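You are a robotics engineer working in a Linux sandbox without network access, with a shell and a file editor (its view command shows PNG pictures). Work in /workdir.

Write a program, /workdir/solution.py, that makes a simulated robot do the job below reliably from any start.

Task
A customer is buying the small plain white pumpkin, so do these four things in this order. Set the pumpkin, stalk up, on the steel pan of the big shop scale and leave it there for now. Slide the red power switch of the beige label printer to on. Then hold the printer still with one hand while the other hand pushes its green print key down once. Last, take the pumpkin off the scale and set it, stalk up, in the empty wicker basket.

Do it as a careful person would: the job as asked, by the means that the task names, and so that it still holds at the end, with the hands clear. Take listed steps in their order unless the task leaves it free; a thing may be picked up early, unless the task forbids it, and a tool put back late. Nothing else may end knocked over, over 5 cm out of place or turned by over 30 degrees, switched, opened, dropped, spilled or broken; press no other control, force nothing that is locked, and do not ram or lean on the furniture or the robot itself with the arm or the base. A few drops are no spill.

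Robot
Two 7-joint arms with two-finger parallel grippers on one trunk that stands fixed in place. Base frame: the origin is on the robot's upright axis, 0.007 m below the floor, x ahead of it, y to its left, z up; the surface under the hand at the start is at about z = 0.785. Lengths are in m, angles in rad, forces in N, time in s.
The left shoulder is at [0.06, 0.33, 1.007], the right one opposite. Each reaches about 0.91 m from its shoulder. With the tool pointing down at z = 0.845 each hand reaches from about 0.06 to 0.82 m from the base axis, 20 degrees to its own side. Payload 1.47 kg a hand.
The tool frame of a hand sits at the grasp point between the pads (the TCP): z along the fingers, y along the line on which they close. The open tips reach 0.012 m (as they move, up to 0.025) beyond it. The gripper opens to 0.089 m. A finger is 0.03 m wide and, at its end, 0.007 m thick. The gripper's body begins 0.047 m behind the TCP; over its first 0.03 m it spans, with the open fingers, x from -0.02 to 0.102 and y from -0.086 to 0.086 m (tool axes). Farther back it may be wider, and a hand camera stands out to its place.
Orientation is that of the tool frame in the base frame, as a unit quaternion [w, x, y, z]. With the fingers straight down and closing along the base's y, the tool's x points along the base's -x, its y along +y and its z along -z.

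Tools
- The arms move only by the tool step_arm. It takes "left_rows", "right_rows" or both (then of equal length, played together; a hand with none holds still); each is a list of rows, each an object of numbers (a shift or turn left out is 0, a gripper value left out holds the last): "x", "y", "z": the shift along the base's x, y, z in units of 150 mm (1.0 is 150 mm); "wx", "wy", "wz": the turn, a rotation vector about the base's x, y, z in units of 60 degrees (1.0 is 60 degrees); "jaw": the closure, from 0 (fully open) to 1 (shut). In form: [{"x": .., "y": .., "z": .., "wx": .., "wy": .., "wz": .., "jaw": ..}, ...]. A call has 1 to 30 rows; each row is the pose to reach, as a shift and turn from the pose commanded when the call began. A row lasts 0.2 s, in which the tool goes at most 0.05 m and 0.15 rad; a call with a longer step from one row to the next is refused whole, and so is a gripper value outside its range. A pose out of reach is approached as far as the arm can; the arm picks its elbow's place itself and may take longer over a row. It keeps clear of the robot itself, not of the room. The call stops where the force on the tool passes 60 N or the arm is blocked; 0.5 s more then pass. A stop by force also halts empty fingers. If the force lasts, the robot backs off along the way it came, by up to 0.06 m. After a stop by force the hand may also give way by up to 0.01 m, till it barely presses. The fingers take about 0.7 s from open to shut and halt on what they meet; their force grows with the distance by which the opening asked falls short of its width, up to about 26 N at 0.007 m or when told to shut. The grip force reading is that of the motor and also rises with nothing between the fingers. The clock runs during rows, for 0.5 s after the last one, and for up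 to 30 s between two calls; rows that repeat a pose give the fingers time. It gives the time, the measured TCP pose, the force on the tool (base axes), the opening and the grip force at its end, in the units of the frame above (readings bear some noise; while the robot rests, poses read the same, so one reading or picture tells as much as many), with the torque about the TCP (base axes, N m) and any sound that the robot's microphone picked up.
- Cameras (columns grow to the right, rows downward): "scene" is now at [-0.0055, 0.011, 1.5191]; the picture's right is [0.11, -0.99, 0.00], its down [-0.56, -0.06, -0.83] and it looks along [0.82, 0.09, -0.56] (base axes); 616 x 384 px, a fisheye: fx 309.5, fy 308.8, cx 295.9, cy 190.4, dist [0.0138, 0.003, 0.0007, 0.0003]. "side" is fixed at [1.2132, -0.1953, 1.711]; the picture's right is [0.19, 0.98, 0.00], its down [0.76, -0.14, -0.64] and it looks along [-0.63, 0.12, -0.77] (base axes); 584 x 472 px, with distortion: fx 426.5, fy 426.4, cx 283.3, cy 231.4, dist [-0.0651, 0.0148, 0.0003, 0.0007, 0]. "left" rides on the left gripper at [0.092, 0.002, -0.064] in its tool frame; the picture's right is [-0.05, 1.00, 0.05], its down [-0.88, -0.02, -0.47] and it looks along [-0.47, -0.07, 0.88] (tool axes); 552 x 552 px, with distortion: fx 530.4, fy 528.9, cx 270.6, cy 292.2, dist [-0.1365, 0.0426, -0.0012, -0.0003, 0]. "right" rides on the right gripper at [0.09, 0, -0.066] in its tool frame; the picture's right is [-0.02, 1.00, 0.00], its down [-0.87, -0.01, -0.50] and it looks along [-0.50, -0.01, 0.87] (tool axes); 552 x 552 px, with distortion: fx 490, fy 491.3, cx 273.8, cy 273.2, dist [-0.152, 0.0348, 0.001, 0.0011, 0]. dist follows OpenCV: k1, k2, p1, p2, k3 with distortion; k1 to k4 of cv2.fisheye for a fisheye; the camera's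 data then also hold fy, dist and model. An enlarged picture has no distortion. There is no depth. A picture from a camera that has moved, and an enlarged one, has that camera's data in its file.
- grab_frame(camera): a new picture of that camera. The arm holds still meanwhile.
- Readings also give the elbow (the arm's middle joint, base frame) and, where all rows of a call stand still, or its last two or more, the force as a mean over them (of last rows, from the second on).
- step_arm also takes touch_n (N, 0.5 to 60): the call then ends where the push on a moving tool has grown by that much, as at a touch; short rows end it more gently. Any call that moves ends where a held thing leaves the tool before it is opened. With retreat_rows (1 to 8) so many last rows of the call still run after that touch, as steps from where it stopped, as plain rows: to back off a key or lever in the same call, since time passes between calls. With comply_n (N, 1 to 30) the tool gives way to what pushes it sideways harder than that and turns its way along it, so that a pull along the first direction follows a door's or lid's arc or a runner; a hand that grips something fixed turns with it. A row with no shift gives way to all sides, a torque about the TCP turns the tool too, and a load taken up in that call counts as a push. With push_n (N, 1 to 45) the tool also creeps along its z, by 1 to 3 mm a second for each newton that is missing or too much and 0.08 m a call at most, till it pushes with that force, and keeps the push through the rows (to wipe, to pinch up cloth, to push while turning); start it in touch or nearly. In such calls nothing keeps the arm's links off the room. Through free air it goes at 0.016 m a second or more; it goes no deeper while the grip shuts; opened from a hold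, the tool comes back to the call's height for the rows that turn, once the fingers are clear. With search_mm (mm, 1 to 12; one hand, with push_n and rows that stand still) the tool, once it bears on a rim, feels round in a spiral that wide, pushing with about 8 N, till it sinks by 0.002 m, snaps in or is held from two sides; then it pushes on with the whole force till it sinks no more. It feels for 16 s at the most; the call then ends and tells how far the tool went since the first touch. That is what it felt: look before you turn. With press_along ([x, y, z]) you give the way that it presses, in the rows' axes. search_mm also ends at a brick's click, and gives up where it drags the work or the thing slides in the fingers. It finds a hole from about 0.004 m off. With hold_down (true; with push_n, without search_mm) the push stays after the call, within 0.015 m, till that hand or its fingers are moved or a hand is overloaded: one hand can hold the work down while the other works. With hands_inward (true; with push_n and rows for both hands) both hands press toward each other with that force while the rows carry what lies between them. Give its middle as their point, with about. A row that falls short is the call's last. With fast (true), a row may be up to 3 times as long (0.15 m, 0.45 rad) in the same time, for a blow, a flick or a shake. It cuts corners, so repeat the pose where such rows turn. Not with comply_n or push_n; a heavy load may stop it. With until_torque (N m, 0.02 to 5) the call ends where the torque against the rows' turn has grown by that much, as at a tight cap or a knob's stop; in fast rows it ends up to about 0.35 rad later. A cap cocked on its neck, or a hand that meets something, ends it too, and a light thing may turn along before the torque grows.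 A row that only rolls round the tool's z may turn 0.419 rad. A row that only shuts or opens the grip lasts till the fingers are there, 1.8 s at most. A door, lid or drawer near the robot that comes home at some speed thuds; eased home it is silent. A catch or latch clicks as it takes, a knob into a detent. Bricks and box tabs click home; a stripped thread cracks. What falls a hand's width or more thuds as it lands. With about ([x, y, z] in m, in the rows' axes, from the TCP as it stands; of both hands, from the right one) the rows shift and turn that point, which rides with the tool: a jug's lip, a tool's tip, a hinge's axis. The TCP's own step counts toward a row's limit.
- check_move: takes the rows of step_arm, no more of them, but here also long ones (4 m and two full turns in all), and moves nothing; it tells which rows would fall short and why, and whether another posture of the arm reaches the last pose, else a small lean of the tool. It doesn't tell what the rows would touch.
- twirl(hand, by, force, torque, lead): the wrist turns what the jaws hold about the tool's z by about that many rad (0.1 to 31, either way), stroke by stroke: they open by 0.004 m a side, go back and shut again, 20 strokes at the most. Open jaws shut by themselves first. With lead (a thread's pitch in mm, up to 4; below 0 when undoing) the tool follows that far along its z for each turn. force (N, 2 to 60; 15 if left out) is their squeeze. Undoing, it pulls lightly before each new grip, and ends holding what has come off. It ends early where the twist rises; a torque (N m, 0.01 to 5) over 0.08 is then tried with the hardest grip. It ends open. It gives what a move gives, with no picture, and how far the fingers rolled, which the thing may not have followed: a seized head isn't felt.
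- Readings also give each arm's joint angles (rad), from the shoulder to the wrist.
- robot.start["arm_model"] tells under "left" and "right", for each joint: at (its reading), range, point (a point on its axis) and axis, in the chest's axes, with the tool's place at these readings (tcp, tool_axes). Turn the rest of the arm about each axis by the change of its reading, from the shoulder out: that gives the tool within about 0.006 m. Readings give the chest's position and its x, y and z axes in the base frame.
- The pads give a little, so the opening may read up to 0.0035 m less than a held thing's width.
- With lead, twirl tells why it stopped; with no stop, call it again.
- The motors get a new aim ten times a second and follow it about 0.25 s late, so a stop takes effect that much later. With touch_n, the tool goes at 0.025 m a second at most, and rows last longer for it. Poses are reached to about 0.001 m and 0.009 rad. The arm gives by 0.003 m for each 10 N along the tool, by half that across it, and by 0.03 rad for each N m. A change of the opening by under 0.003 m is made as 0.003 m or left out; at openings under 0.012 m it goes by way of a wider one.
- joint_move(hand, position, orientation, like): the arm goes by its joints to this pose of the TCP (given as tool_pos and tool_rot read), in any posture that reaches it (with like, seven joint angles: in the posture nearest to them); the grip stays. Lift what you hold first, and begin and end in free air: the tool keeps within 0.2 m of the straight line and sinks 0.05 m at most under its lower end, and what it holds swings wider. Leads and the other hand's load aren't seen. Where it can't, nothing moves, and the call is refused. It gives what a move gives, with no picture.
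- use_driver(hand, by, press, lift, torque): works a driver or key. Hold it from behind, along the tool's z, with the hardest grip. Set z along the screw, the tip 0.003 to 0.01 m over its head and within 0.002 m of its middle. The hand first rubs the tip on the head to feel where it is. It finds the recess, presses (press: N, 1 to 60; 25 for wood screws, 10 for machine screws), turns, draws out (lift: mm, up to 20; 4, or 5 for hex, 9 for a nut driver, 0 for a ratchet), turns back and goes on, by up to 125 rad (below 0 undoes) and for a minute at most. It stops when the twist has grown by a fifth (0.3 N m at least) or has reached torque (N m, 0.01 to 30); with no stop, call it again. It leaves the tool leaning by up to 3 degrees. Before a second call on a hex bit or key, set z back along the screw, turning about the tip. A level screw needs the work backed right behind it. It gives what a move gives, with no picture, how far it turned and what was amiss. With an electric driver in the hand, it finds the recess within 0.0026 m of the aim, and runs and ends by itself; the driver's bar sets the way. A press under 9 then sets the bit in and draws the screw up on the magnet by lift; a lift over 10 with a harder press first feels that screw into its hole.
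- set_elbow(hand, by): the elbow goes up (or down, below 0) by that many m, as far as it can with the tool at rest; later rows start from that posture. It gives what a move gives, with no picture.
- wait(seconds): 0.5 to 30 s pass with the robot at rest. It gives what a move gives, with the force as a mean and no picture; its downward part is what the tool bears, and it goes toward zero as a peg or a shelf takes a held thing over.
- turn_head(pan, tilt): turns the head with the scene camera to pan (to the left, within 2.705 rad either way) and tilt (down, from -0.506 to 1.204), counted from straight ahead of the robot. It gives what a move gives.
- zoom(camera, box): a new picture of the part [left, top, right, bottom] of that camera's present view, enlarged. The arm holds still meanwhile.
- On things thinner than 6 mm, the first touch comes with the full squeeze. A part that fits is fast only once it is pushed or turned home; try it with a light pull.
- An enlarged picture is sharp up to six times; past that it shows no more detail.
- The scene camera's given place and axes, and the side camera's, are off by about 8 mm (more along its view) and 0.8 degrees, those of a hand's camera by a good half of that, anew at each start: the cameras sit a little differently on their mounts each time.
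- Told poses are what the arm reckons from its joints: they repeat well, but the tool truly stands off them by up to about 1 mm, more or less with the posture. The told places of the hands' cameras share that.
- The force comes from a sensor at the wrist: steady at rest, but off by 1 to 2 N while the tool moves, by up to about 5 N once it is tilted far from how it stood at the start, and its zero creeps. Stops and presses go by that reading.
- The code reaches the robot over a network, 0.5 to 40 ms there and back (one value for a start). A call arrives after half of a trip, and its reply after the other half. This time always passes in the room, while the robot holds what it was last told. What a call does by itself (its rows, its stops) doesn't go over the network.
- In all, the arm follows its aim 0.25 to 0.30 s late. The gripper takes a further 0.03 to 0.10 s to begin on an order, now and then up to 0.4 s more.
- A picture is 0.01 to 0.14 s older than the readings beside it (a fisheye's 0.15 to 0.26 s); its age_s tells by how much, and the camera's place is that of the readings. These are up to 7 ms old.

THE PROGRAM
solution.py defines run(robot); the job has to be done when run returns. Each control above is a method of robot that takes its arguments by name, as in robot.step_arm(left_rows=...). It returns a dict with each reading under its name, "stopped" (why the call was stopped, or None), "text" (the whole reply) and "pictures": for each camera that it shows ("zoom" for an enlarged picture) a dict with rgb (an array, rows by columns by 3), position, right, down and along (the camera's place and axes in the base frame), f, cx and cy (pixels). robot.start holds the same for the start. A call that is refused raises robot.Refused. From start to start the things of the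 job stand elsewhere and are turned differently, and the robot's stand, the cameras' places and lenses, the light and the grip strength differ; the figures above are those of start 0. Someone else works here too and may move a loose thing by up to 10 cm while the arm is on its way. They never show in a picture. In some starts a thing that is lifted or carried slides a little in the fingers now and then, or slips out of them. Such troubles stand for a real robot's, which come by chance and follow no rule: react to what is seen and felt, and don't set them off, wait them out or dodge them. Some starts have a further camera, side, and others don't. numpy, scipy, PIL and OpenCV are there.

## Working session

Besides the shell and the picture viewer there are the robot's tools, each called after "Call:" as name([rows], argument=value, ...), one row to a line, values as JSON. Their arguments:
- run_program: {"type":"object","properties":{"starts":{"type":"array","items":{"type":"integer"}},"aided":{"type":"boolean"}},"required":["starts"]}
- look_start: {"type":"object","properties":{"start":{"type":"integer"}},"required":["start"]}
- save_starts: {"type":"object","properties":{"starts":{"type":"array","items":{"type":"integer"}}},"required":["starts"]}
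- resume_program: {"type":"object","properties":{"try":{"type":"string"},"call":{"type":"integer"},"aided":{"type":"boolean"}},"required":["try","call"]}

Start 0 reads:
clock: 0.0
left_tool_pos: [0.3839, 0.0776, 1.1429]
left_tool_rot: [0.0, -0.001, 1.0, -0.001]
left_force: [0.0, 0.0, 0.0]
left_torque: [0.0, 0.0, 0.0]
left_width: 0.0888
left_grip_force: 0.0
left_joint angles: [0.714, -0.199, -0.045, 1.747, -0.009, 1.592, -2.471]
left_elbow: [0.057, 0.3359, 1.3049]
right_tool_pos: [0.3289, -0.2114, 1.1915]
right_tool_rot: [-0.001, -0.001, 1.0, -0.001]
right_force: [0.0, 0.0, 0.0]
right_torque: [0.0, 0.0, 0.0]
right_width: 0.0888
right_grip_force: 0.1
right_joint angles: [1.222, -0.62, -0.459, 1.852, -0.271, 1.852, -2.379]
right_elbow: [0.0371, -0.4623, 1.273]
chest position: [0.0001, -0.0001, 1.0073]
chest axes: [[1.0, 0.0001, 0.0], [-0.0001, 1.0, 0.0], [0.0, 0.0, 1.0]]
head pan, tilt: [0.113, 0.597]
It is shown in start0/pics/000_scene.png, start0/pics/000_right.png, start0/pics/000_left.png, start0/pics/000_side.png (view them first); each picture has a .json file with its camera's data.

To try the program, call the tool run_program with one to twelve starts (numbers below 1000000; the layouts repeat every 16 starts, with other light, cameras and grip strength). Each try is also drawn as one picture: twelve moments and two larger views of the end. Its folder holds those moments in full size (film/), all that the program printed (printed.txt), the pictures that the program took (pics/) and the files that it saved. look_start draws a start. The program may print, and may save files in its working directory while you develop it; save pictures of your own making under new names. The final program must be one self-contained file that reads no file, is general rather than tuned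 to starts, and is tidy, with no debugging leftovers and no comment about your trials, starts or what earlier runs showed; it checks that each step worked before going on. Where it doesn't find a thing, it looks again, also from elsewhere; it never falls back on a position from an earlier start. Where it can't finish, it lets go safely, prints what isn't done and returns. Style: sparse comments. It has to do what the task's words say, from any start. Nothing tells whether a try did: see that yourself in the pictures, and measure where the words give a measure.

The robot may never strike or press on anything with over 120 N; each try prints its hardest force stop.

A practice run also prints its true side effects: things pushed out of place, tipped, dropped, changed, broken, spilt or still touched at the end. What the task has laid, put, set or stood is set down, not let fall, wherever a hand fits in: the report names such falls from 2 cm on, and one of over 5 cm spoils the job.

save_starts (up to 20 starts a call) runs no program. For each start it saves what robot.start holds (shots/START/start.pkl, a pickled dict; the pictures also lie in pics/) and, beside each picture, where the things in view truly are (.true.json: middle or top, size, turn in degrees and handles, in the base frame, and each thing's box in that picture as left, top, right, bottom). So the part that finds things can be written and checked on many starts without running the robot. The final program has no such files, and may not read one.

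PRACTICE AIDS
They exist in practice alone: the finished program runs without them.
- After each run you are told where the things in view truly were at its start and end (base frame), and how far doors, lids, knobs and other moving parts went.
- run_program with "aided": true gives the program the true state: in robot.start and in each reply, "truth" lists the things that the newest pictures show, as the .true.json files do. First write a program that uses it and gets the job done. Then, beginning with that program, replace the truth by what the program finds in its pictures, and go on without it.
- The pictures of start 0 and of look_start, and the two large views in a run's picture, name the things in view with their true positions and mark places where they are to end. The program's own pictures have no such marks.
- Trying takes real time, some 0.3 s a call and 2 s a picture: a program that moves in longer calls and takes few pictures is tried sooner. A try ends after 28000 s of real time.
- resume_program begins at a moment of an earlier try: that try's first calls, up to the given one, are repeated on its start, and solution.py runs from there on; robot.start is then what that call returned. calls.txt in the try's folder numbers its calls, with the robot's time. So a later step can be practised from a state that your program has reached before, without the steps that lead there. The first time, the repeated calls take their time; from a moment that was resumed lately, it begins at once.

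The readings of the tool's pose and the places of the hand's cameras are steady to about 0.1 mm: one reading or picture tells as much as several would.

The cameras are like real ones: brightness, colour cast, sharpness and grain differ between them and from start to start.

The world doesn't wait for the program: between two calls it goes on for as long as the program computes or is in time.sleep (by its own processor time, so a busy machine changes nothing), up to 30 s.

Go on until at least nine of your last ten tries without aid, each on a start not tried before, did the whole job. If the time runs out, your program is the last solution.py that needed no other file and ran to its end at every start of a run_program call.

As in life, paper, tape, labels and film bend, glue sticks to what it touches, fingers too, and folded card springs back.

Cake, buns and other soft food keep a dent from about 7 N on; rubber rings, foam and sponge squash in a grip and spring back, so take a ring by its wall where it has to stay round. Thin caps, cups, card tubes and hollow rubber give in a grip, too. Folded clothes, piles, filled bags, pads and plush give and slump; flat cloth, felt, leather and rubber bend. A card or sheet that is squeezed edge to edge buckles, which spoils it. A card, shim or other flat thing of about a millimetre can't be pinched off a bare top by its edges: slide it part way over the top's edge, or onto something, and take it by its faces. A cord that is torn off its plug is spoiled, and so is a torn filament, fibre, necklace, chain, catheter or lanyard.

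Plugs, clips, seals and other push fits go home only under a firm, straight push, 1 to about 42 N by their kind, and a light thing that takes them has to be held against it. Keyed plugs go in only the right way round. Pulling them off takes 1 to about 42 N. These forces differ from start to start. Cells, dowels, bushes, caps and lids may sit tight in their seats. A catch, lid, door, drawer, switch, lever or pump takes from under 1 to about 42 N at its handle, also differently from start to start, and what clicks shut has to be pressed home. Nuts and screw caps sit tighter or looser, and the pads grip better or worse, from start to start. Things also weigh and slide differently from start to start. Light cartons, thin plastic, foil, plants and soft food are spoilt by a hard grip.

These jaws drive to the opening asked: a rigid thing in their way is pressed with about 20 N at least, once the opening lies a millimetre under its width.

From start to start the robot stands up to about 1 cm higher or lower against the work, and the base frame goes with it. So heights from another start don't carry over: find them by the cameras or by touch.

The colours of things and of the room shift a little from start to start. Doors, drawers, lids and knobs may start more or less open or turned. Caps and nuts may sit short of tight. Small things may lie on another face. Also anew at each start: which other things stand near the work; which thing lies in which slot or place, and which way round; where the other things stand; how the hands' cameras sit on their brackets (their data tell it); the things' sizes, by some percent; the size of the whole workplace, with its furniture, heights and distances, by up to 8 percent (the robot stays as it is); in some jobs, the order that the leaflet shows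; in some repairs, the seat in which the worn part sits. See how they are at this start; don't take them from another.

```bash
cd /workdir && ls -laR . | head -60 && cat start0/pics/*.json; nproc; free -g; python3 -V; pip list 2>/dev/null
```

```text
.:
total 16
drwxr-xr-x  4 agent agent 4096 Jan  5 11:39 .
drwxr-xr-x 22 root  root  4096 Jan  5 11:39 ..
drwxr-xr-x  2 agent agent 4096 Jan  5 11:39 pics
drwxr-xr-x  3 agent agent 4096 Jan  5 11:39 start0

./pics:
total 8
drwxr-xr-x 2 agent agent 4096 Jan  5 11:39 .
drwxr-xr-x 4 agent agent 4096 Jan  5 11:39 ..

./start0:
total 12
drwxr-xr-x 3 agent agent 4096 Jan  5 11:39 .
drwxr-xr-x 4 agent agent 4096 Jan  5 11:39 ..
drwxr-xr-x 2 agent agent 4096 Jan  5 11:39 pics

./start0/pics:
total 1756
drwxr-xr-x 2 agent agent   4096 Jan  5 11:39 .
drwxr-xr-x 3 agent agent   4096 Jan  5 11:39 ..
-rw-r--r-- 1 agent agent    278 Jan  1  1970 000_left.json
-rw-r--r-- 1 agent agent 412618 Jan  1  1970 000_left.png
-rw-r--r-- 1 agent agent    273 Jan  1  1970 000_right.json
-rw-r--r-- 1 agent agent 464465 Jan  1  1970 000_right.png
-rw-r--r-- 1 agent agent    270 Jan  1  1970 000_scene.json
-rw-r--r-- 1 agent agent 416009 Jan  1  1970 000_scene.png
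-rw-r--r-- 1 agent agent    274 Jan  1  1970 000_side.json
-rw-r--r-- 1 agent agent 472552 Jan  1  1970 000_side.png
{"position": [0.2912, 0.0798, 1.2066], "right": [0.0468, 0.9976, -0.051], "down": [0.8817, -0.0172, 0.4715], "along": [0.4695, -0.067, -0.8804], "f": 530.4, "cx": 270.6, "cy": 292.2, "fy": 528.9, "dist": [-0.1365, 0.0426, -0.0012, -0.0003, 0], "model": "radial", "age_s": 0.113}{"position": [0.2388, -0.2123, 1.2583], "right": [0.013, 0.9999, 0.0002], "down": [0.8671, -0.0114, 0.498], "along": [0.498, -0.0063, -0.8672], "f": 490.0, "cx": 273.8, "cy": 273.2, "fy": 491.3, "dist": [-0.152, 0.0348, 0.001, 0.0011, 0], "model": "radial", "age_s": 0.106}{"position": [-0.0055, 0.011, 1.5191], "right": [0.113, -0.9936, 0.0], "down": [-0.559, -0.0636, -0.8267], "along": [0.8214, 0.0934, -0.5626], "f": 309.5, "cx": 295.9, "cy": 190.4, "fy": 308.8, "dist": [0.0138, 0.003, 0.0007, 0.0003], "model": "fisheye", "age_s": 0.212}{"position": [1.2132, -0.1953, 1.711], "right": [0.1864, 0.9825, 0.0], "down": [0.7557, -0.1434, -0.639], "along": [-0.6278, 0.1191, -0.7692], "f": 426.5, "cx": 283.3, "cy": 231.4, "fy": 426.4, "dist": [-0.0651, 0.0148, 0.0003, 0.0007, 0], "model": "radial", "age_s": 0.093}2
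               total        used        free      shared  buff/cache   available
Mem:               3           0           3           0           0           3
Swap:              0           0           0
Python 3.13.15
```

View /workdir/start0/pics/000_scene.png

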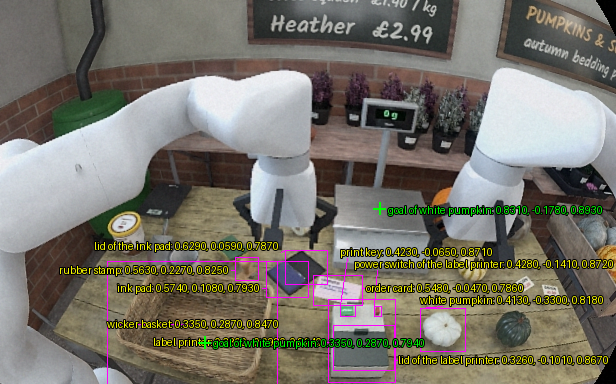

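View /workdir/start0/pics/000_side.png

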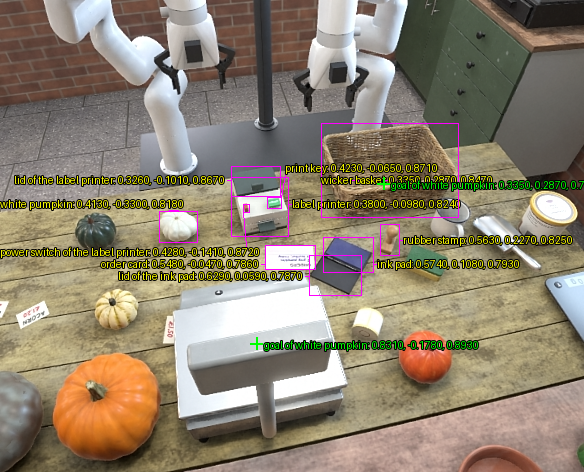

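View /workdir/start0/pics/000_left.png

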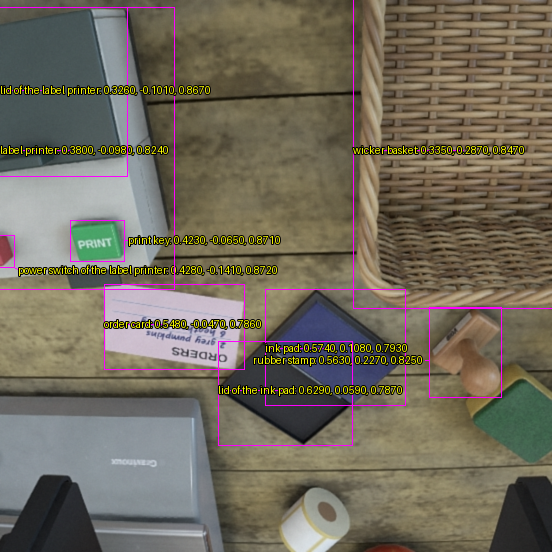

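View /workdir/start0/pics/000_right.png

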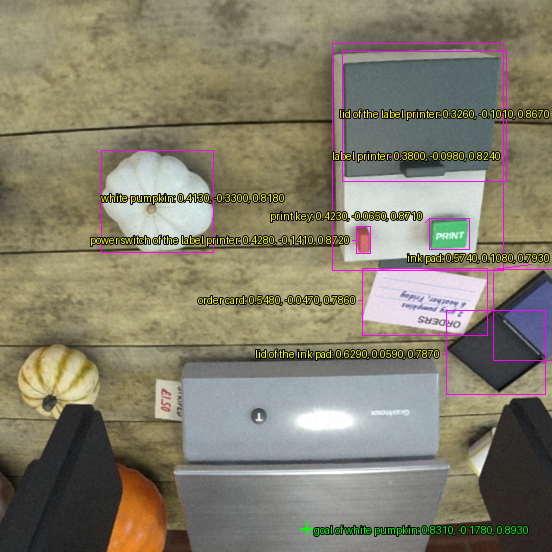

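Call:
save_starts(starts=[0,1,2,3,4,5,6,7,8,9,10,11,12,13,14,15])

```text
shots/0: start.pkl, pics/000_scene.true.json, pics/000_right.true.json, pics/000_left.true.json, pics/000_side.true.json
shots/1: start.pkl, pics/000_scene.true.json, pics/000_right.true.json, pics/000_left.true.json, pics/000_side.true.json
shots/2: start.pkl, pics/000_scene.true.json, pics/000_right.true.json, pics/000_left.true.json, pics/000_side.true.json
shots/3: start.pkl, pics/000_scene.true.json, pics/000_right.true.json, pics/000_left.true.json, pics/000_side.true.json
shots/4: start.pkl, pics/000_scene.true.json, pics/000_right.true.json, pics/000_left.true.json, pics/000_side.true.json
shots/5: start.pkl, pics/000_scene.true.json, pics/000_right.true.json, pics/000_left.true.json, pics/000_side.true.json
shots/6: start.pkl, pics/000_scene.true.json, pics/000_right.true.json, pics/000_left.true.json, pics/000_side.true.json
shots/7: start.pkl, pics/000_scene.true.json, pics/000_right.true.json, pics/000_left.true.json, pics/000_side.true.json
shots/8: start.pkl, pics/000_scene.true.json, pics/000_right.true.json, pics/000_left.true.json, pics/000_side.true.json
shots/9: start.pkl, pics/000_scene.true.json, pics/000_right.true.json, pics/000_left.true.json, pics/000_side.true.json
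shots/10: start.pkl, pics/000_scene.true.json, pics/000_right.true.json, pics/000_left.true.json, pics/000_side.true.json
shots/11: start.pkl, pics/000_scene.true.json, pics/000_right.true.json, pics/000_left.true.json, pics/000_side.true.json
shots/12: start.pkl, pics/000_scene.true.json, pics/000_right.true.json, pics/000_left.true.json, pics/000_side.true.json
shots/13: start.pkl, pics/000_scene.true.json, pics/000_right.true.json, pics/000_left.true.json, pics/000_side.true.json
shots/14: start.pkl, pics/000_scene.true.json, pics/000_right.true.json, pics/000_left.true.json, pics/000_side.true.json
shots/15: start.pkl, pics/000_scene.true.json, pics/000_right.true.json, pics/000_left.true.json, pics/000_side.true.json
```

```bash
cd /workdir && ls shots/0 shots/0/pics; cat shots/0/pics/000_scene.true.json; echo; python3 -c "
import pickle
d=pickle.load(open('shots/0/start.pkl','rb'))
for k,v in d.items():
    if k=='pictures':
        for c,p in v.items():
            print(c,{kk:(vv if kk!='rgb' else vv.shape) for kk,vv in p.items()})
    else: print(k,':',v)
"; python3 -c "
import cv2, scipy, numpy, PIL; print(cv2.__version__, scipy.__version__, numpy.__version__, PIL.__version__)"; python3 -c "import matplotlib" ; python3 -c "import sklearn"; python3 -c "import torch"
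```

```text
shots/0:
pics
start.pkl

shots/0/pics:
000_left.json
000_left.png
000_left.true.json
000_right.json
000_right.png
000_right.true.json
000_scene.json
000_scene.png
000_scene.true.json
000_side.json
000_side.png
000_side.true.json
{"time_s": 0.0, "things": [{"name": "white pumpkin", "centre": [0.413, -0.33, 0.818], "size": [0.093, 0.104, 0.066], "yaw": -29.0, "tilt": 7, "foot_top_z": [0.778, 0.857], "box": [420, 308, 465, 351]}, {"name": "shop scale pan", "top": [0.831, -0.178, 0.893], "size": [0.303, 0.225], "yaw": -90.0}, {"name": "power switch of the label printer", "centre": [0.428, -0.141, 0.872], "handles": [[0.428, -0.141, 0.875]], "moves": "slides", "axis": [-0.06, 1.0, 0.0], "now": 0.0, "shut_open": [0.0, 0.016], "box": [374, 306, 381, 316]}, {"name": "label printer", "centre": [0.38, -0.098, 0.824], "size": [0.123, 0.204, 0.077], "yaw": 93.0, "tilt": 0, "foot_top_z": [0.785, 0.862], "box": [328, 299, 395, 382]}, {"name": "print key", "centre": [0.423, -0.065, 0.871], "handles": [[0.423, -0.065, 0.875]], "moves": "slides", "axis": [0.0, 0.0, -1.0], "now": -0.0, "shut_open": [0.0, 0.004], "box": [340, 305, 355, 316]}, {"name": "basket", "top": [0.335, 0.287, 0.794], "size": [0.289, 0.197], "yaw": 90.0}, {"name": "lid of the label printer", "centre": [0.326, -0.101, 0.867], "handles": [[0.361, -0.099, 0.882]], "moves": "turns", "axis": [0.06, -1.0, 0.0], "pivot": [0.278, -0.104, 0.869], "now": -0.0, "shut_open": [0.0, 105.0], "box": [333, 325, 394, 370]}, {"name": "wicker basket", "centre": [0.335, 0.287, 0.847], "size": [0.348, 0.256, 0.123], "yaw": 90.0, "tilt": 0, "foot_top_z": [0.785, 0.908], "box": [107, 261, 277, 388]}, {"name": "ink pad", "centre": [0.574, 0.108, 0.793], "size": [0.113, 0.073, 0.014], "yaw": -132.0, "tilt": 0, "foot_top_z": [0.785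, 0.8], "box": [266, 261, 308, 297]}, {"name": "rubber stamp", "centre": [0.563, 0.227, 0.825], "size": [0.064, 0.032, 0.08], "yaw": -35.0, "tilt": 0, "foot_top_z": [0.785, 0.865], "handles": [[0.563, 0.227, 0.848]], "box": [235, 257, 258, 280]}, {"name": "order card", "centre": [0.548, -0.047, 0.786], "size": [0.13, 0.078, 0.001], "yaw": -101.0, "tilt": 0, "foot_top_z": [0.785, 0.786], "box": [313, 275, 362, 305]}, {"name": "lid of the ink pad", "centre": [0.629, 0.059, 0.787], "handles": [[0.656, 0.035, 0.791]], "moves": "turns", "axis": [0.66, 0.75, 0.0], "pivot": [0.601, 0.083, 0.794], "now": 180.0, "shut_open": [0.0, 180.0], "box": [285, 250, 327, 284]}]}
stopped : None
text : clock: 0.0
left_tool_pos: [0.3839, 0.0776, 1.1429]
left_tool_rot: [0.0, -0.001, 1.0, -0.001]
left_force: [0.0, 0.0, 0.0]
left_torque: [0.0, 0.0, 0.0]
left_width: 0.0888
left_grip_force: 0.0
left_joint angles: [0.714, -0.199, -0.045, 1.747, -0.009, 1.592, -2.471]
left_elbow: [0.057, 0.3359, 1.3049]
right_tool_pos: [0.3289, -0.2114, 1.1915]
right_tool_rot: [-0.001, -0.001, 1.0, -0.001]
right_force: [0.0, 0.0, 0.0]
right_torque: [0.0, 0.0, 0.0]
right_width: 0.0888
right_grip_force: 0.1
right_joint angles: [1.222, -0.62, -0.459, 1.852, -0.271, 1.852, -2.379]
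right_elbow: [0.0371, -0.4623, 1.273]
chest position: [0.0001, -0.0001, 1.0073]
chest axes: [[1.0, 0.0001, 0.0], [-0.0001, 1.0, 0.0], [0.0, 0.0, 1.0]]
head pan, tilt: [0.113, 0.597]
clock : 0.0
left_tool_pos : [0.3839, 0.0776, 1.1429]
left_tool_rot : [0.0, -0.001, 1.0, -0.001]
left_force : [0.0, 0.0, 0.0]
left_torque : [0.0, 0.0, 0.0]
left_width : 0.0888
left_grip_force : 0.0
left_joint angles : [0.714, -0.199, -0.045, 1.747, -0.009, 1.592, -2.471]
left_elbow : [0.057, 0.3359, 1.3049]
right_tool_pos : [0.3289, -0.2114, 1.1915]
right_tool_rot : [-0.001, -0.001, 1.0, -0.001]
right_force : [0.0, 0.0, 0.0]
right_torque : [0.0, 0.0, 0.0]
right_width : 0.0888
right_grip_force : 0.1
right_joint angles : [1.222, -0.62, -0.459, 1.852, -0.271, 1.852, -2.379]
right_elbow : [0.0371, -0.4623, 1.273]
chest position : [0.0001, -0.0001, 1.0073]
chest axes : [[1.0, 0.0001, 0.0], [-0.0001, 1.0, 0.0], [0.0, 0.0, 1.0]]
head pan, tilt : [0.113, 0.597]
scene {'position': array([-0.0055,  0.011 ,  1.5191]), 'right': array([ 0.113 , -0.9936,  0.    ]), 'down': array([-0.559 , -0.0636, -0.8267]), 'along': array([ 0.8214,  0.0934, -0.5626]), 'f': 309.5, 'cx': 295.9, 'cy': 190.4, 'fy': 308.8, 'dist': array([0.0138, 0.003 , 0.0007, 0.0003]), 'model': 'fisheye', 'age_s': 0.212, 'rgb': (384, 616, 3)}
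right {'position': array([ 0.2388, -0.2123,  1.2583]), 'right': array([1.300e-02, 9.999e-01, 2.000e-04]), 'down': array([ 0.8671, -0.0114,  0.498 ]), 'along': array([ 0.498 , -0.0063, -0.8672]), 'f': 490.0, 'cx': 273.8, 'cy': 273.2, 'fy': 491.3, 'dist': array([-0.152 ,  0.0348,  0.001 ,  0.0011,  0.    ]), 'model': 'radial', 'age_s': 0.106, 'rgb': (552, 552, 3)}
left {'position': array([0.2912, 0.0798, 1.2066]), 'right': array([ 0.0468,  0.9976, -0.051 ]), 'down': array([ 0.8817, -0.0172,  0.4715]), 'along': array([ 0.4695, -0.067 , -0.8804]), 'f': 530.4, 'cx': 270.6, 'cy': 292.2, 'fy': 528.9, 'dist': array([-0.1365,  0.0426, -0.0012, -0.0003,  0.    ]), 'model': 'radial', 'age_s': 0.113, 'rgb': (552, 552, 3)}
side {'position': array([ 1.2132, -0.1953,  1.711 ]), 'right': array([0.1864, 0.9825, 0.    ]), 'down': array([ 0.7557, -0.1434, -0.639 ]), 'along': array([-0.6278,  0.1191, -0.7692]), 'f': 426.5, 'cx': 283.3, 'cy': 231.4, 'fy': 426.4, 'dist': array([-0.0651,  0.0148,  0.0003,  0.0007,  0.    ]), 'model': 'radial', 'age_s': 0.093, 'rgb': (472, 584, 3)}
arm_model : {'left': {'at': [0.71349, -0.19844, -0.04468, 1.74725, -0.0082, 1.59174, -2.47051], 'range': [[-3.05433, 3.05433], [-2.02458, 2.05949], [-3.05433, 3.05433], [-0.05236, 3.15905], [-3.05433, 3.05433], [-1.65806, 3.10669], [-3.05433, 3.05433]], 'point': [[0.06, 0.33, 0.0], [0.06, 0.33, 0.0], [0.0163, 0.3678, 0.2873], [0.0567, 0.3359, 0.2976], [0.3243, 0.125, 0.3825], [0.3243, 0.125, 0.3825], [0.384, 0.0777, 0.2856]], 'axis': [[0.0, 0.0, -1.0], [0.6545, 0.756, 0.0], [0.149, -0.129, -0.9804], [0.6208, 0.7839, -0.0088], [-0.7839, 0.6205, -0.0218], [0.6207, 0.7841, -0.0007], [-0.0003, 0.0011, 1.0]], 'slides': [False, False, False, False, False, False, False], 'tcp': [0.384, 0.0775, 0.1358], 'tool_axes': [[-1.0,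 -0.0014, -0.0003], [-0.0014, 1.0, -0.0011], [0.0003, -0.0011, -1.0]]}, 'right': {'at': [1.22225, -0.61942, -0.45955, 1.85162, -0.27122, 1.85127, -2.37958], 'range': [[-3.05433, 3.05433], [-2.02458, 2.05949], [-3.05433, 3.05433], [-0.05236, 3.15905], [-3.05433, 3.05433], [-1.65806, 3.10669], [-3.05433, 3.05433]], 'point': [[0.06, -0.33, 0.0], [0.06, -0.33, 0.0], [0.0019, -0.4899, 0.2386], [0.0369, -0.4618, 0.2659], [0.2745, -0.2634, 0.4316], [0.2745, -0.2634, 0.4316], [0.3292, -0.211, 0.3344]], 'axis': [[0.0, 0.0, 1.0], [-0.9399, 0.3416, 0.0], [-0.1983, -0.5457, 0.8142], [-0.719, 0.6456, 0.2575], [0.695, 0.6646, 0.2743], [-0.6911, 0.7228, -0.0002], [-0.0017, -0.0019, -1.0]], 'slides': [False, False, False, False, False, False, False], 'tcp': [0.329, -0.2113, 0.1846], 'tool_axes': [[-1.0, -0.001, 0.0017], [-0.001, 1.0, -0.0019], [-0.0017, -0.0019, -1.0]]}}
4.12.0 1.16.1 2.3.5 12.3.0Traceback (most recent call last):
  File "<string>", line 1, in <module>
    import matplotlib
ModuleNotFoundError: No module named 'matplotlib'
Traceback (most recent call last):
  File "<string>", line 1, in <module>
    import sklearn
ModuleNotFoundError: No module named 'sklearn'
Traceback (most recent call last):
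  File "<string>", line 1, in <module>
    import torch
ModuleNotFoundError: No module named 'torch'
```

```bash
cd /workdir && mkdir -p dev && cat > dev/tab.py <<'E'
import json,glob,pickle,sys
import numpy as np
def truth(s):
    T={}
    for f in glob.glob(f'/workdir/shots/{s}/pics/*.true.json'):
        for t in json.load(open(f))['things']: T[t['name']]=t
    return T
if __name__=='__main__':
  for s in map(int,sys.argv[1:]):
    T=truth(s); d=pickle.load(open(f'/workdir/shots/{s}/start.pkl','rb'))
    print('==',s,'L',d['left_tool_pos'],d['left_tool_rot'],'R',d['right_tool_pos'],d['right_tool_rot'],d['head pan, tilt'],list(d['pictures']), d['chest position'])
    for n in ['white pumpkin','shop scale pan','label printer','power switch of the label printer','print key','wicker basket','basket']:
        t=T.get(n)
        if t: print('  ',n[:14],{k:v for k,v in t.items() if k not in('name','box','moves')})
    print('   others',[n for n in T if n not in ['white pumpkin','shop scale pan','label printer','power switch of the label printer','print key','wicker basket','basket']])
E
python3 dev/tab.py $(seq 0 15) | grep -v others
python3 -c "
from PIL import Image
for cam,w,h in (('scene',616,384),('side',584,472)):
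  for k in range(2):
    M=Image.new('RGB',(w*3,h*3))
    for i in range(8):
        M.paste(Image.open(f'shots/{k*8+i}/pics/000_{cam}.png'),(w*(i%3),h*(i//3)))
    M.save(f'dev/m_{cam}{k}.png')
"
```

```text
== 0 L [0.3839, 0.0776, 1.1429] [0.0, -0.001, 1.0, -0.001] R [0.3289, -0.2114, 1.1915] [-0.001, -0.001, 1.0, -0.001] [0.113, 0.597] ['scene', 'right', 'left', 'side'] [0.0001, -0.0001, 1.0073]
   white pumpkin {'centre': [0.413, -0.33, 0.818], 'size': [0.093, 0.104, 0.066], 'yaw': -29.0, 'tilt': 7, 'foot_top_z': [0.778, 0.857]}
   shop scale pan {'top': [0.831, -0.178, 0.893], 'size': [0.303, 0.225], 'yaw': -90.0}
   label printer {'centre': [0.38, -0.098, 0.824], 'size': [0.123, 0.204, 0.077], 'yaw': 93.0, 'tilt': 0, 'foot_top_z': [0.785, 0.862]}
   power switch o {'centre': [0.428, -0.141, 0.872], 'handles': [[0.428, -0.141, 0.875]], 'axis': [-0.06, 1.0, 0.0], 'now': 0.0, 'shut_open': [0.0, 0.016]}
   print key {'centre': [0.423, -0.065, 0.871], 'handles': [[0.423, -0.065, 0.875]], 'axis': [0.0, 0.0, -1.0], 'now': -0.0, 'shut_open': [0.0, 0.004]}
   wicker basket {'centre': [0.335, 0.287, 0.847], 'size': [0.348, 0.256, 0.123], 'yaw': 90.0, 'tilt': 0, 'foot_top_z': [0.785, 0.908]}
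   basket {'top': [0.335, 0.287, 0.794], 'size': [0.289, 0.197], 'yaw': 90.0}
== 1 L [0.3887, 0.2519, 1.0719] [0.0, -0.001, 1.0, 0.0] R [0.3764, -0.1068, 1.0874] [0.001, 0.0, 1.0, 0.001] [-0.07, 0.794] ['scene', 'right', 'left', 'side'] [0.0002, 0.0, 1.0071]
   white pumpkin {'centre': [0.515, -0.358, 0.741], 'size': [0.085, 0.096, 0.061], 'yaw': -121.0, 'tilt': 7, 'foot_top_z': [0.705, 0.777]}
   shop scale pan {'top': [0.84, -0.03, 0.81], 'size': [0.278, 0.206], 'yaw': -84.0}
   label printer {'centre': [0.375, 0.1, 0.747], 'size': [0.113, 0.187, 0.07], 'yaw': 119.0, 'tilt': 0, 'foot_top_z': [0.712, 0.782]}
   power switch o {'centre': [0.432, 0.083, 0.791], 'handles': [[0.432, 0.083, 0.793]], 'axis': [-0.48, 0.87, 0.0], 'now': -0.0, 'shut_open': [0.0, 0.015]}
   print key {'centre': [0.398, 0.145, 0.79], 'handles': [[0.398, 0.145, 0.793]], 'axis': [0.0, 0.0, -1.0], 'now': -0.0, 'shut_open': [0.0, 0.004]}
   wicker basket {'centre': [0.334, 0.401, 0.768], 'size': [0.319, 0.235, 0.113], 'yaw': -84.0, 'tilt': 0, 'foot_top_z': [0.712, 0.824]}
   basket {'top': [0.334, 0.401, 0.719], 'size': [0.265, 0.18], 'yaw': -84.0}
== 2 L [0.4583, 0.0651, 1.1679] [0.0, 0.0, 1.0, 0.0] R [0.3518, -0.301, 1.1426] [0.0, 0.0, 1.0, 0.0] [0.077, 1.047] ['scene', 'right', 'left', 'side'] [-0.0002, 0.0001, 1.0069]
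   white pumpkin {'centre': [0.458, -0.196, 0.754], 'size': [0.087, 0.098, 0.062], 'yaw': 92.0, 'tilt': 7, 'foot_top_z': [0.717, 0.791]}
   shop scale pan {'top': [0.777, -0.153, 0.825], 'size': [0.285, 0.212], 'yaw': -89.0}
   label printer {'centre': [0.275, -0.15, 0.76], 'size': [0.116, 0.192, 0.072], 'yaw': -94.0, 'tilt': 0, 'foot_top_z': [0.724, 0.796]}
   power switch o {'centre': [0.235, -0.104, 0.805], 'handles': [[0.235, -0.104, 0.807]], 'axis': [-0.07, -1.0, 0.0], 'now': 0.0, 'shut_open': [0.0, 0.015]}
   print key {'centre': [0.23, -0.176, 0.804], 'handles': [[0.23, -0.176, 0.807]], 'axis': [0.0, 0.0, -1.0], 'now': -0.0, 'shut_open': [0.0, 0.004]}
   basket {'top': [0.287, 0.234, 0.731], 'size': [0.272, 0.185], 'yaw': -92.0}
== 3 L [0.3192, 0.0331, 1.1567] [-0.001, -0.001, 1.0, 0.0] R [0.3661, -0.283, 1.0758] [-0.001, 0.001, 1.0, 0.0] [0.326, 1.18] ['scene', 'right', 'left', 'side'] [-0.0, -0.0, 1.0069]
   white pumpkin {'centre': [0.333, -0.283, 0.744], 'size': [0.086, 0.097, 0.061], 'yaw': -2.0, 'tilt': 7, 'foot_top_z': [0.707, 0.78]}
   shop scale pan {'top': [0.789, -0.221, 0.813], 'size': [0.281, 0.209], 'yaw': -92.0}
   label printer {'centre': [0.33, -0.16, 0.749], 'size': [0.114, 0.189, 0.071], 'yaw': -89.0, 'tilt': 0, 'foot_top_z': [0.714, 0.785]}
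   power switch o {'centre': [0.286, -0.118, 0.794], 'handles': [[0.286, -0.118, 0.796]], 'axis': [0.02, -1.0, 0.0], 'now': -0.0, 'shut_open': [0.0, 0.015]}
   print key {'centre': [0.288, -0.189, 0.793], 'handles': [[0.288, -0.189, 0.796]], 'axis': [0.0, 0.0, -1.0], 'now': -0.0, 'shut_open': [0.0, 0.004]}
   basket {'top': [0.351, 0.297, 0.721], 'size': [0.267, 0.182], 'yaw': 88.0}
== 4 L [0.3586, 0.1575, 1.0925] [0.0, 0.001, 1.0, 0.001] R [0.3592, -0.1556, 1.1522] [0.0, 0.0, 1.0, -0.001] [-0.037, 0.744] ['scene', 'right', 'left', 'side'] [0.0, 0.0001, 1.007]
   white pumpkin {'centre': [0.439, -0.296, 0.741], 'size': [0.084, 0.094, 0.06], 'yaw': -26.0, 'tilt': 7, 'foot_top_z': [0.705, 0.776]}
   shop scale pan {'top': [0.795, -0.1, 0.809], 'size': [0.274, 0.204], 'yaw': -94.0}
   label printer {'centre': [0.375, 0.057, 0.746], 'size': [0.111, 0.184, 0.069], 'yaw': -87.0, 'tilt': 0, 'foot_top_z': [0.712, 0.781]}
   power switch o {'centre': [0.332, 0.096, 0.79], 'handles': [[0.332, 0.096, 0.792]], 'axis': [0.05, -1.0, 0.0], 'now': 0.0, 'shut_open': [0.0, 0.015]}
   print key {'centre': [0.335, 0.027, 0.789], 'handles': [[0.335, 0.027, 0.792]], 'axis': [0.0, 0.0, -1.0], 'now': -0.0, 'shut_open': [0.0, 0.004]}
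   wicker basket {'centre': [0.396, 0.387, 0.767], 'size': [0.315, 0.232, 0.111], 'yaw': -94.0, 'tilt': 0, 'foot_top_z': [0.712, 0.823]}
   basket {'top': [0.396, 0.387, 0.719], 'size': [0.261, 0.178], 'yaw': -94.0}
== 5 L [0.4239, 0.1866, 1.1548] [-0.001, -0.001, 1.0, 0.0] R [0.3597, -0.1534, 1.0846] [0.0, -0.001, 1.0, 0.0] [0.63, 1.201] ['scene', 'right', 'left', 'side'] [-0.0001, -0.0, 1.0071]
   white pumpkin {'centre': [0.57, -0.172, 0.748], 'size': [0.085, 0.095, 0.061], 'yaw': 150.0, 'tilt': 7, 'foot_top_z': [0.713, 0.784]}
   shop scale pan {'top': [0.845, -0.082, 0.817], 'size': [0.277, 0.206], 'yaw': -85.0}
   label printer {'centre': [0.351, -0.062, 0.754], 'size': [0.112, 0.186, 0.07], 'yaw': 163.0, 'tilt': 0, 'foot_top_z': [0.719, 0.789]}
   power switch o {'centre': [0.403, -0.035, 0.798], 'handles': [[0.403, -0.035, 0.801]], 'axis': [-0.96, 0.29, 0.0], 'now': -0.0, 'shut_open': [0.0, 0.015]}
   print key {'centre': [0.336, -0.014, 0.797], 'handles': [[0.336, -0.014, 0.801]], 'axis': [0.0, 0.0, -1.0], 'now': -0.0, 'shut_open': [0.0, 0.004]}
   basket {'top': [0.338, 0.381, 0.727], 'size': [0.264, 0.18], 'yaw': -90.0}
== 6 L [0.3326, 0.2071, 1.2136] [0.0, 0.0, 1.0, 0.0] R [0.3824, -0.0851, 1.1715] [0.0, 0.0, 1.0, 0.0] [0.101, 0.766] ['scene', 'right', 'left', 'side'] [0.0002, 0.0001, 1.007]
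   white pumpkin {'centre': [0.275, -0.325, 0.815], 'size': [0.093, 0.105, 0.067], 'yaw': -92.0, 'tilt': 7, 'foot_top_z': [0.776, 0.855]}
   shop scale pan {'top': [0.87, -0.114, 0.891], 'size': [0.304, 0.226], 'yaw': -96.0}
   label printer {'centre': [0.426, 0.068, 0.821], 'size': [0.123, 0.204, 0.077], 'yaw': -112.0, 'tilt': 0, 'foot_top_z': [0.783, 0.86]}
   power switch o {'centre': [0.401, 0.128, 0.869], 'handles': [[0.401, 0.128, 0.872]], 'axis': [-0.37, -0.93, 0.0], 'now': 0.0, 'shut_open': [0.0, 0.016]}
   print key {'centre': [0.373, 0.057, 0.868], 'handles': [[0.373, 0.057, 0.872]], 'axis': [0.0, 0.0, -1.0], 'now': -0.0, 'shut_open': [0.0, 0.004]}
   basket {'top': [0.417, 0.455, 0.791], 'size': [0.29, 0.197], 'yaw': -92.0}
== 7 L [0.3838, 0.0791, 1.19] [0.0, 0.001, 1.0, 0.0] R [0.3583, -0.1579, 1.1363] [0.0, 0.0, 1.0, 0.0] [0.005, 0.656] ['scene', 'right', 'left', 'side'] [-0.0001, -0.0, 1.0071]
   white pumpkin {'centre': [0.395, -0.332, 0.812], 'size': [0.093, 0.104, 0.066], 'yaw': -131.0, 'tilt': 7, 'foot_top_z': [0.772, 0.851]}
   shop scale pan {'top': [0.827, 0.018, 0.887], 'size': [0.303, 0.225], 'yaw': -90.0}
   label printer {'centre': [0.322, -0.094, 0.818], 'size': [0.123, 0.204, 0.077], 'yaw': -113.0, 'tilt': 0, 'foot_top_z': [0.779, 0.856]}
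   power switch o {'centre': [0.298, -0.034, 0.866], 'handles': [[0.298, -0.034, 0.868]], 'axis': [-0.4, -0.92, 0.0], 'now': 0.0, 'shut_open': [0.0, 0.016]}
   print key {'centre': [0.268, -0.104, 0.865], 'handles': [[0.268, -0.104, 0.868]], 'axis': [0.0, 0.0, -1.0], 'now': -0.0, 'shut_open': [0.0, 0.004]}
   basket {'top': [0.332, 0.392, 0.788], 'size': [0.289, 0.197], 'yaw': -87.0}
== 8 L [0.4045, 0.2244, 1.072] [-0.001, 0.001, 1.0, 0.0] R [0.3688, -0.1327, 1.1395] [0.001, 0.002, 1.0, 0.0] [0.113, 0.874] ['scene', 'right', 'left', 'side'] [-0.0, -0.0001, 1.007]
   white pumpkin {'centre': [0.325, -0.159, 0.755], 'size': [0.086, 0.097, 0.062], 'yaw': -4.0, 'tilt': 7, 'foot_top_z': [0.719, 0.791]}
   shop scale pan {'top': [0.825, -0.07, 0.825], 'size': [0.282, 0.209], 'yaw': -84.0}
   label printer {'centre': [0.319, 0.035, 0.761], 'size': [0.114, 0.189, 0.071], 'yaw': 91.0, 'tilt': 0, 'foot_top_z': [0.725, 0.796]}
   power switch o {'centre': [0.363, -0.007, 0.805], 'handles': [[0.363, -0.007, 0.808]], 'axis': [-0.03, 1.0, 0.0], 'now': 0.0, 'shut_open': [0.0, 0.015]}
   print key {'centre': [0.361, 0.065, 0.804], 'handles': [[0.361, 0.065, 0.808]], 'axis': [0.0, 0.0, -1.0], 'now': -0.0, 'shut_open': [0.0, 0.004]}
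   wicker basket {'centre': [0.329, 0.312, 0.782], 'size': [0.324, 0.238, 0.114], 'yaw': 96.0, 'tilt': 0, 'foot_top_z': [0.725, 0.839]}
   basket {'top': [0.329, 0.312, 0.733], 'size': [0.268, 0.183], 'yaw': 96.0}
== 9 L [0.2944, 0.2584, 1.1787] [0.0, 0.0, 1.0, 0.0] R [0.3823, -0.0836, 1.182] [0.0, 0.001, 1.0, -0.001] [0.192, 0.759] ['scene', 'right', 'left', 'side'] [0.0001, -0.0002, 1.0068]
   white pumpkin {'centre': [0.409, -0.144, 0.84], 'size': [0.096, 0.107, 0.068], 'yaw': -167.0, 'tilt': 7, 'foot_top_z': [0.799, 0.88]}
   shop scale pan {'top': [0.834, -0.017, 0.918], 'size': [0.312, 0.232], 'yaw': -93.0}
   label printer {'centre': [0.284, 0.133, 0.846], 'size': [0.127, 0.21, 0.079], 'yaw': 32.0, 'tilt': 0, 'foot_top_z': [0.807, 0.886]}
   power switch o {'centre': [0.269, 0.068, 0.896], 'handles': [[0.269, 0.068, 0.899]], 'axis': [0.85, 0.53, 0.0], 'now': 0.0, 'shut_open': [0.0, 0.017]}
   print key {'centre': [0.336, 0.11, 0.895], 'handles': [[0.336, 0.11, 0.899]], 'axis': [0.0, 0.0, -1.0], 'now': -0.0, 'shut_open': [0.0, 0.004]}
   wicker basket {'centre': [0.37, 0.529, 0.87], 'size': [0.359, 0.264, 0.127], 'yaw': -93.0, 'tilt': 0, 'foot_top_z': [0.807, 0.933]}
   basket {'top': [0.37, 0.529, 0.815], 'size': [0.298, 0.203], 'yaw': -93.0}
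== 10 L [0.3827, 0.0826, 1.113] [0.0, 0.0, 1.0, -0.001] R [0.4691, -0.2948, 1.0339] [0.0, 0.001, 1.0, 0.0] [0.34, 0.916] ['scene', 'right', 'left', 'side'] [-0.0001, -0.0, 1.007]
   white pumpkin {'centre': [0.485, -0.306, 0.728], 'size': [0.084, 0.095, 0.06], 'yaw': -55.0, 'tilt': 7, 'foot_top_z': [0.692, 0.763]}
   shop scale pan {'top': [0.831, -0.132, 0.796], 'size': [0.275, 0.204], 'yaw': -86.0}
   label printer {'centre': [0.41, -0.129, 0.733], 'size': [0.112, 0.185, 0.07], 'yaw': -75.0, 'tilt': 0, 'foot_top_z': [0.699, 0.768]}
   power switch o {'centre': [0.359, -0.1, 0.777], 'handles': [[0.359, -0.1, 0.78]], 'axis': [0.26, -0.97, 0.0], 'now': 0.0, 'shut_open': [0.0, 0.015]}
   print key {'centre': [0.377, -0.167, 0.776], 'handles': [[0.377, -0.167, 0.78]], 'axis': [0.0, 0.0, -1.0], 'now': -0.0, 'shut_open': [0.0, 0.004]}
   wicker basket {'centre': [0.369, 0.297, 0.754], 'size': [0.316, 0.232, 0.112], 'yaw': -86.0, 'tilt': 0, 'foot_top_z': [0.699, 0.81]}
   basket {'top': [0.369, 0.297, 0.706], 'size': [0.262, 0.178], 'yaw': -86.0}
== 11 L [0.3785, 0.1008, 1.1113] [0.0, 0.0, 1.0, 0.0] R [0.352, -0.1717, 1.1747] [0.0, 0.001, 1.0, 0.0] [-0.08, 0.976] ['scene', 'right', 'left', 'side'] [-0.0001, -0.0001, 1.0069]
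   white pumpkin {'centre': [0.317, -0.251, 0.776], 'size': [0.088, 0.099, 0.063], 'yaw': 125.0, 'tilt': 7, 'foot_top_z': [0.739, 0.813]}
   shop scale pan {'top': [0.825, -0.246, 0.848], 'size': [0.288, 0.214], 'yaw': -97.0}
   label printer {'centre': [0.412, 0.012, 0.782], 'size': [0.117, 0.194, 0.073], 'yaw': -82.0, 'tilt': 0, 'foot_top_z': [0.745, 0.819]}
   power switch o {'centre': [0.363, 0.05, 0.828], 'handles': [[0.363, 0.05, 0.83]], 'axis': [0.14, -0.99, 0.0], 'now': -0.0, 'shut_open': [0.0, 0.016]}
   print key {'centre': [0.373, -0.023, 0.827], 'handles': [[0.373, -0.023, 0.83]], 'axis': [0.0, 0.0, -1.0], 'now': -0.0, 'shut_open': [0.0, 0.004]}
   wicker basket {'centre': [0.434, 0.288, 0.804], 'size': [0.331, 0.244, 0.117], 'yaw': -97.0, 'tilt': 0, 'foot_top_z': [0.745, 0.862]}
   basket {'top': [0.434, 0.288, 0.753], 'size': [0.275, 0.187], 'yaw': -97.0}
== 12 L [0.4258, 0.1815, 1.0477] [0.001, -0.001, 1.0, 0.0] R [0.3641, -0.1436, 1.1052] [0.0, 0.0, 1.0, 0.0] [0.429, 0.976] ['scene', 'right', 'left', 'side'] [0.0, -0.0, 1.0069]
   white pumpkin {'centre': [0.497, -0.185, 0.74], 'size': [0.085, 0.096, 0.061], 'yaw': -99.0, 'tilt': 7, 'foot_top_z': [0.704, 0.776]}
   shop scale pan {'top': [0.833, -0.112, 0.809], 'size': [0.278, 0.207], 'yaw': -84.0}
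   label printer {'centre': [0.355, -0.01, 0.746], 'size': [0.113, 0.187, 0.071], 'yaw': -60.0, 'tilt': 0, 'foot_top_z': [0.71, 0.781]}
   power switch o {'centre': [0.298, 0.005, 0.79], 'handles': [[0.298, 0.005, 0.792]], 'axis': [0.5, -0.87, 0.0], 'now': 0.0, 'shut_open': [0.0, 0.015]}
   print key {'centre': [0.333, -0.056, 0.789], 'handles': [[0.333, -0.056, 0.792]], 'axis': [0.0, 0.0, -1.0], 'now': -0.0, 'shut_open': [0.0, 0.004]}
   wicker basket {'centre': [0.349, 0.305, 0.767], 'size': [0.32, 0.235, 0.113], 'yaw': -84.0, 'tilt': 0, 'foot_top_z': [0.71, 0.823]}
   basket {'top': [0.349, 0.305, 0.718], 'size': [0.265, 0.181], 'yaw': -84.0}
== 13 L [0.3856, 0.0665, 1.1075] [0.0, 0.0, 1.0, 0.0] R [0.3541, -0.298, 1.14] [0.0, 0.0, 1.0, 0.0] [0.035, 0.726] ['scene', 'right', 'left', 'side'] [-0.0, -0.0, 1.007]
   white pumpkin {'centre': [0.35, -0.344, 0.744], 'size': [0.085, 0.095, 0.061], 'yaw': 169.0, 'tilt': 7, 'foot_top_z': [0.708, 0.78]}
   shop scale pan {'top': [0.81, -0.154, 0.813], 'size': [0.277, 0.206], 'yaw': -86.0}
   label printer {'centre': [0.317, -0.094, 0.75], 'size': [0.112, 0.186, 0.07], 'yaw': 105.0, 'tilt': 0, 'foot_top_z': [0.715, 0.785]}
   power switch o {'centre': [0.369, -0.124, 0.794], 'handles': [[0.369, -0.124, 0.796]], 'axis': [-0.27, 0.96, 0.0], 'now': -0.0, 'shut_open': [0.0, 0.015]}
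   print key {'centre': [0.35, -0.056, 0.793], 'handles': [[0.35, -0.056, 0.796]], 'axis': [0.0, 0.0, -1.0], 'now': -0.0, 'shut_open': [0.0, 0.004]}
   wicker basket {'centre': [0.347, 0.282, 0.771], 'size': [0.318, 0.234, 0.112], 'yaw': -86.0, 'tilt': 0, 'foot_top_z': [0.715, 0.827]}
   basket {'top': [0.347, 0.282, 0.722], 'size': [0.264, 0.18], 'yaw': -86.0}
== 14 L [0.3856, 0.069, 1.1594] [0.0, 0.0, 1.0, 0.0] R [0.3456, -0.3069, 1.1467] [0.0, 0.0, 1.0, 0.0] [-0.206, 0.679] ['scene', 'right', 'left', 'side'] [0.0001, 0.0002, 1.007]
   white pumpkin {'centre': [0.507, -0.325, 0.822], 'size': [0.094, 0.105, 0.067], 'yaw': 84.0, 'tilt': 7, 'foot_top_z': [0.782, 0.861]}
   shop scale pan {'top': [0.797, -0.26, 0.898], 'size': [0.307, 0.228], 'yaw': -95.0}
   label printer {'centre': [0.275, -0.143, 0.828], 'size': [0.124, 0.206, 0.078], 'yaw': 123.0, 'tilt': 0, 'foot_top_z': [0.789, 0.867]}
   power switch o {'centre': [0.339, -0.156, 0.876], 'handles': [[0.339, -0.156, 0.879]], 'axis': [-0.55, 0.84, 0.0], 'now': 0.0, 'shut_open': [0.0, 0.017]}
   print key {'centre': [0.296, -0.092, 0.875], 'handles': [[0.296, -0.092, 0.879]], 'axis': [0.0, 0.0, -1.0], 'now': -0.0, 'shut_open': [0.0, 0.004]}
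   wicker basket {'centre': [0.359, 0.291, 0.851], 'size': [0.352, 0.259, 0.124], 'yaw': -95.0, 'tilt': 0, 'foot_top_z': [0.789, 0.913]}
   basket {'top': [0.359, 0.291, 0.797], 'size': [0.292, 0.199], 'yaw': -95.0}
== 15 L [0.3683, 0.1329, 1.16] [0.0, 0.0, 1.0, 0.0] R [0.3505, -0.176, 1.1686] [0.0, 0.002, 1.0, -0.001] [0.202, 1.201] ['scene', 'right', 'left', 'side'] [0.0, 0.0, 1.007]
   white pumpkin {'centre': [0.349, -0.254, 0.824], 'size': [0.094, 0.105, 0.067], 'yaw': 24.0, 'tilt': 7, 'foot_top_z': [0.784, 0.863]}
   shop scale pan {'top': [0.819, -0.215, 0.9], 'size': [0.306, 0.228], 'yaw': -92.0}
   label printer {'centre': [0.401, -0.027, 0.83], 'size': [0.124, 0.206, 0.078], 'yaw': -171.0, 'tilt': 0, 'foot_top_z': [0.791, 0.869]}
   power switch o {'centre': [0.439, 0.026, 0.878], 'handles': [[0.439, 0.026, 0.881]], 'axis': [-0.99, -0.16, 0.0], 'now': 0.0, 'shut_open': [0.0, 0.017]}
   print key {'centre': [0.363, 0.014, 0.877], 'handles': [[0.363, 0.014, 0.881]], 'axis': [0.0, 0.0, -1.0], 'now': -0.0, 'shut_open': [0.0, 0.004]}
   wicker basket {'centre': [0.355, 0.313, 0.853], 'size': [0.352, 0.259, 0.124], 'yaw': -92.0, 'tilt': 0, 'foot_top_z': [0.791, 0.915]}
   basket {'top': [0.355, 0.313, 0.799], 'size': [0.292, 0.199], 'yaw': -92.0}
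```

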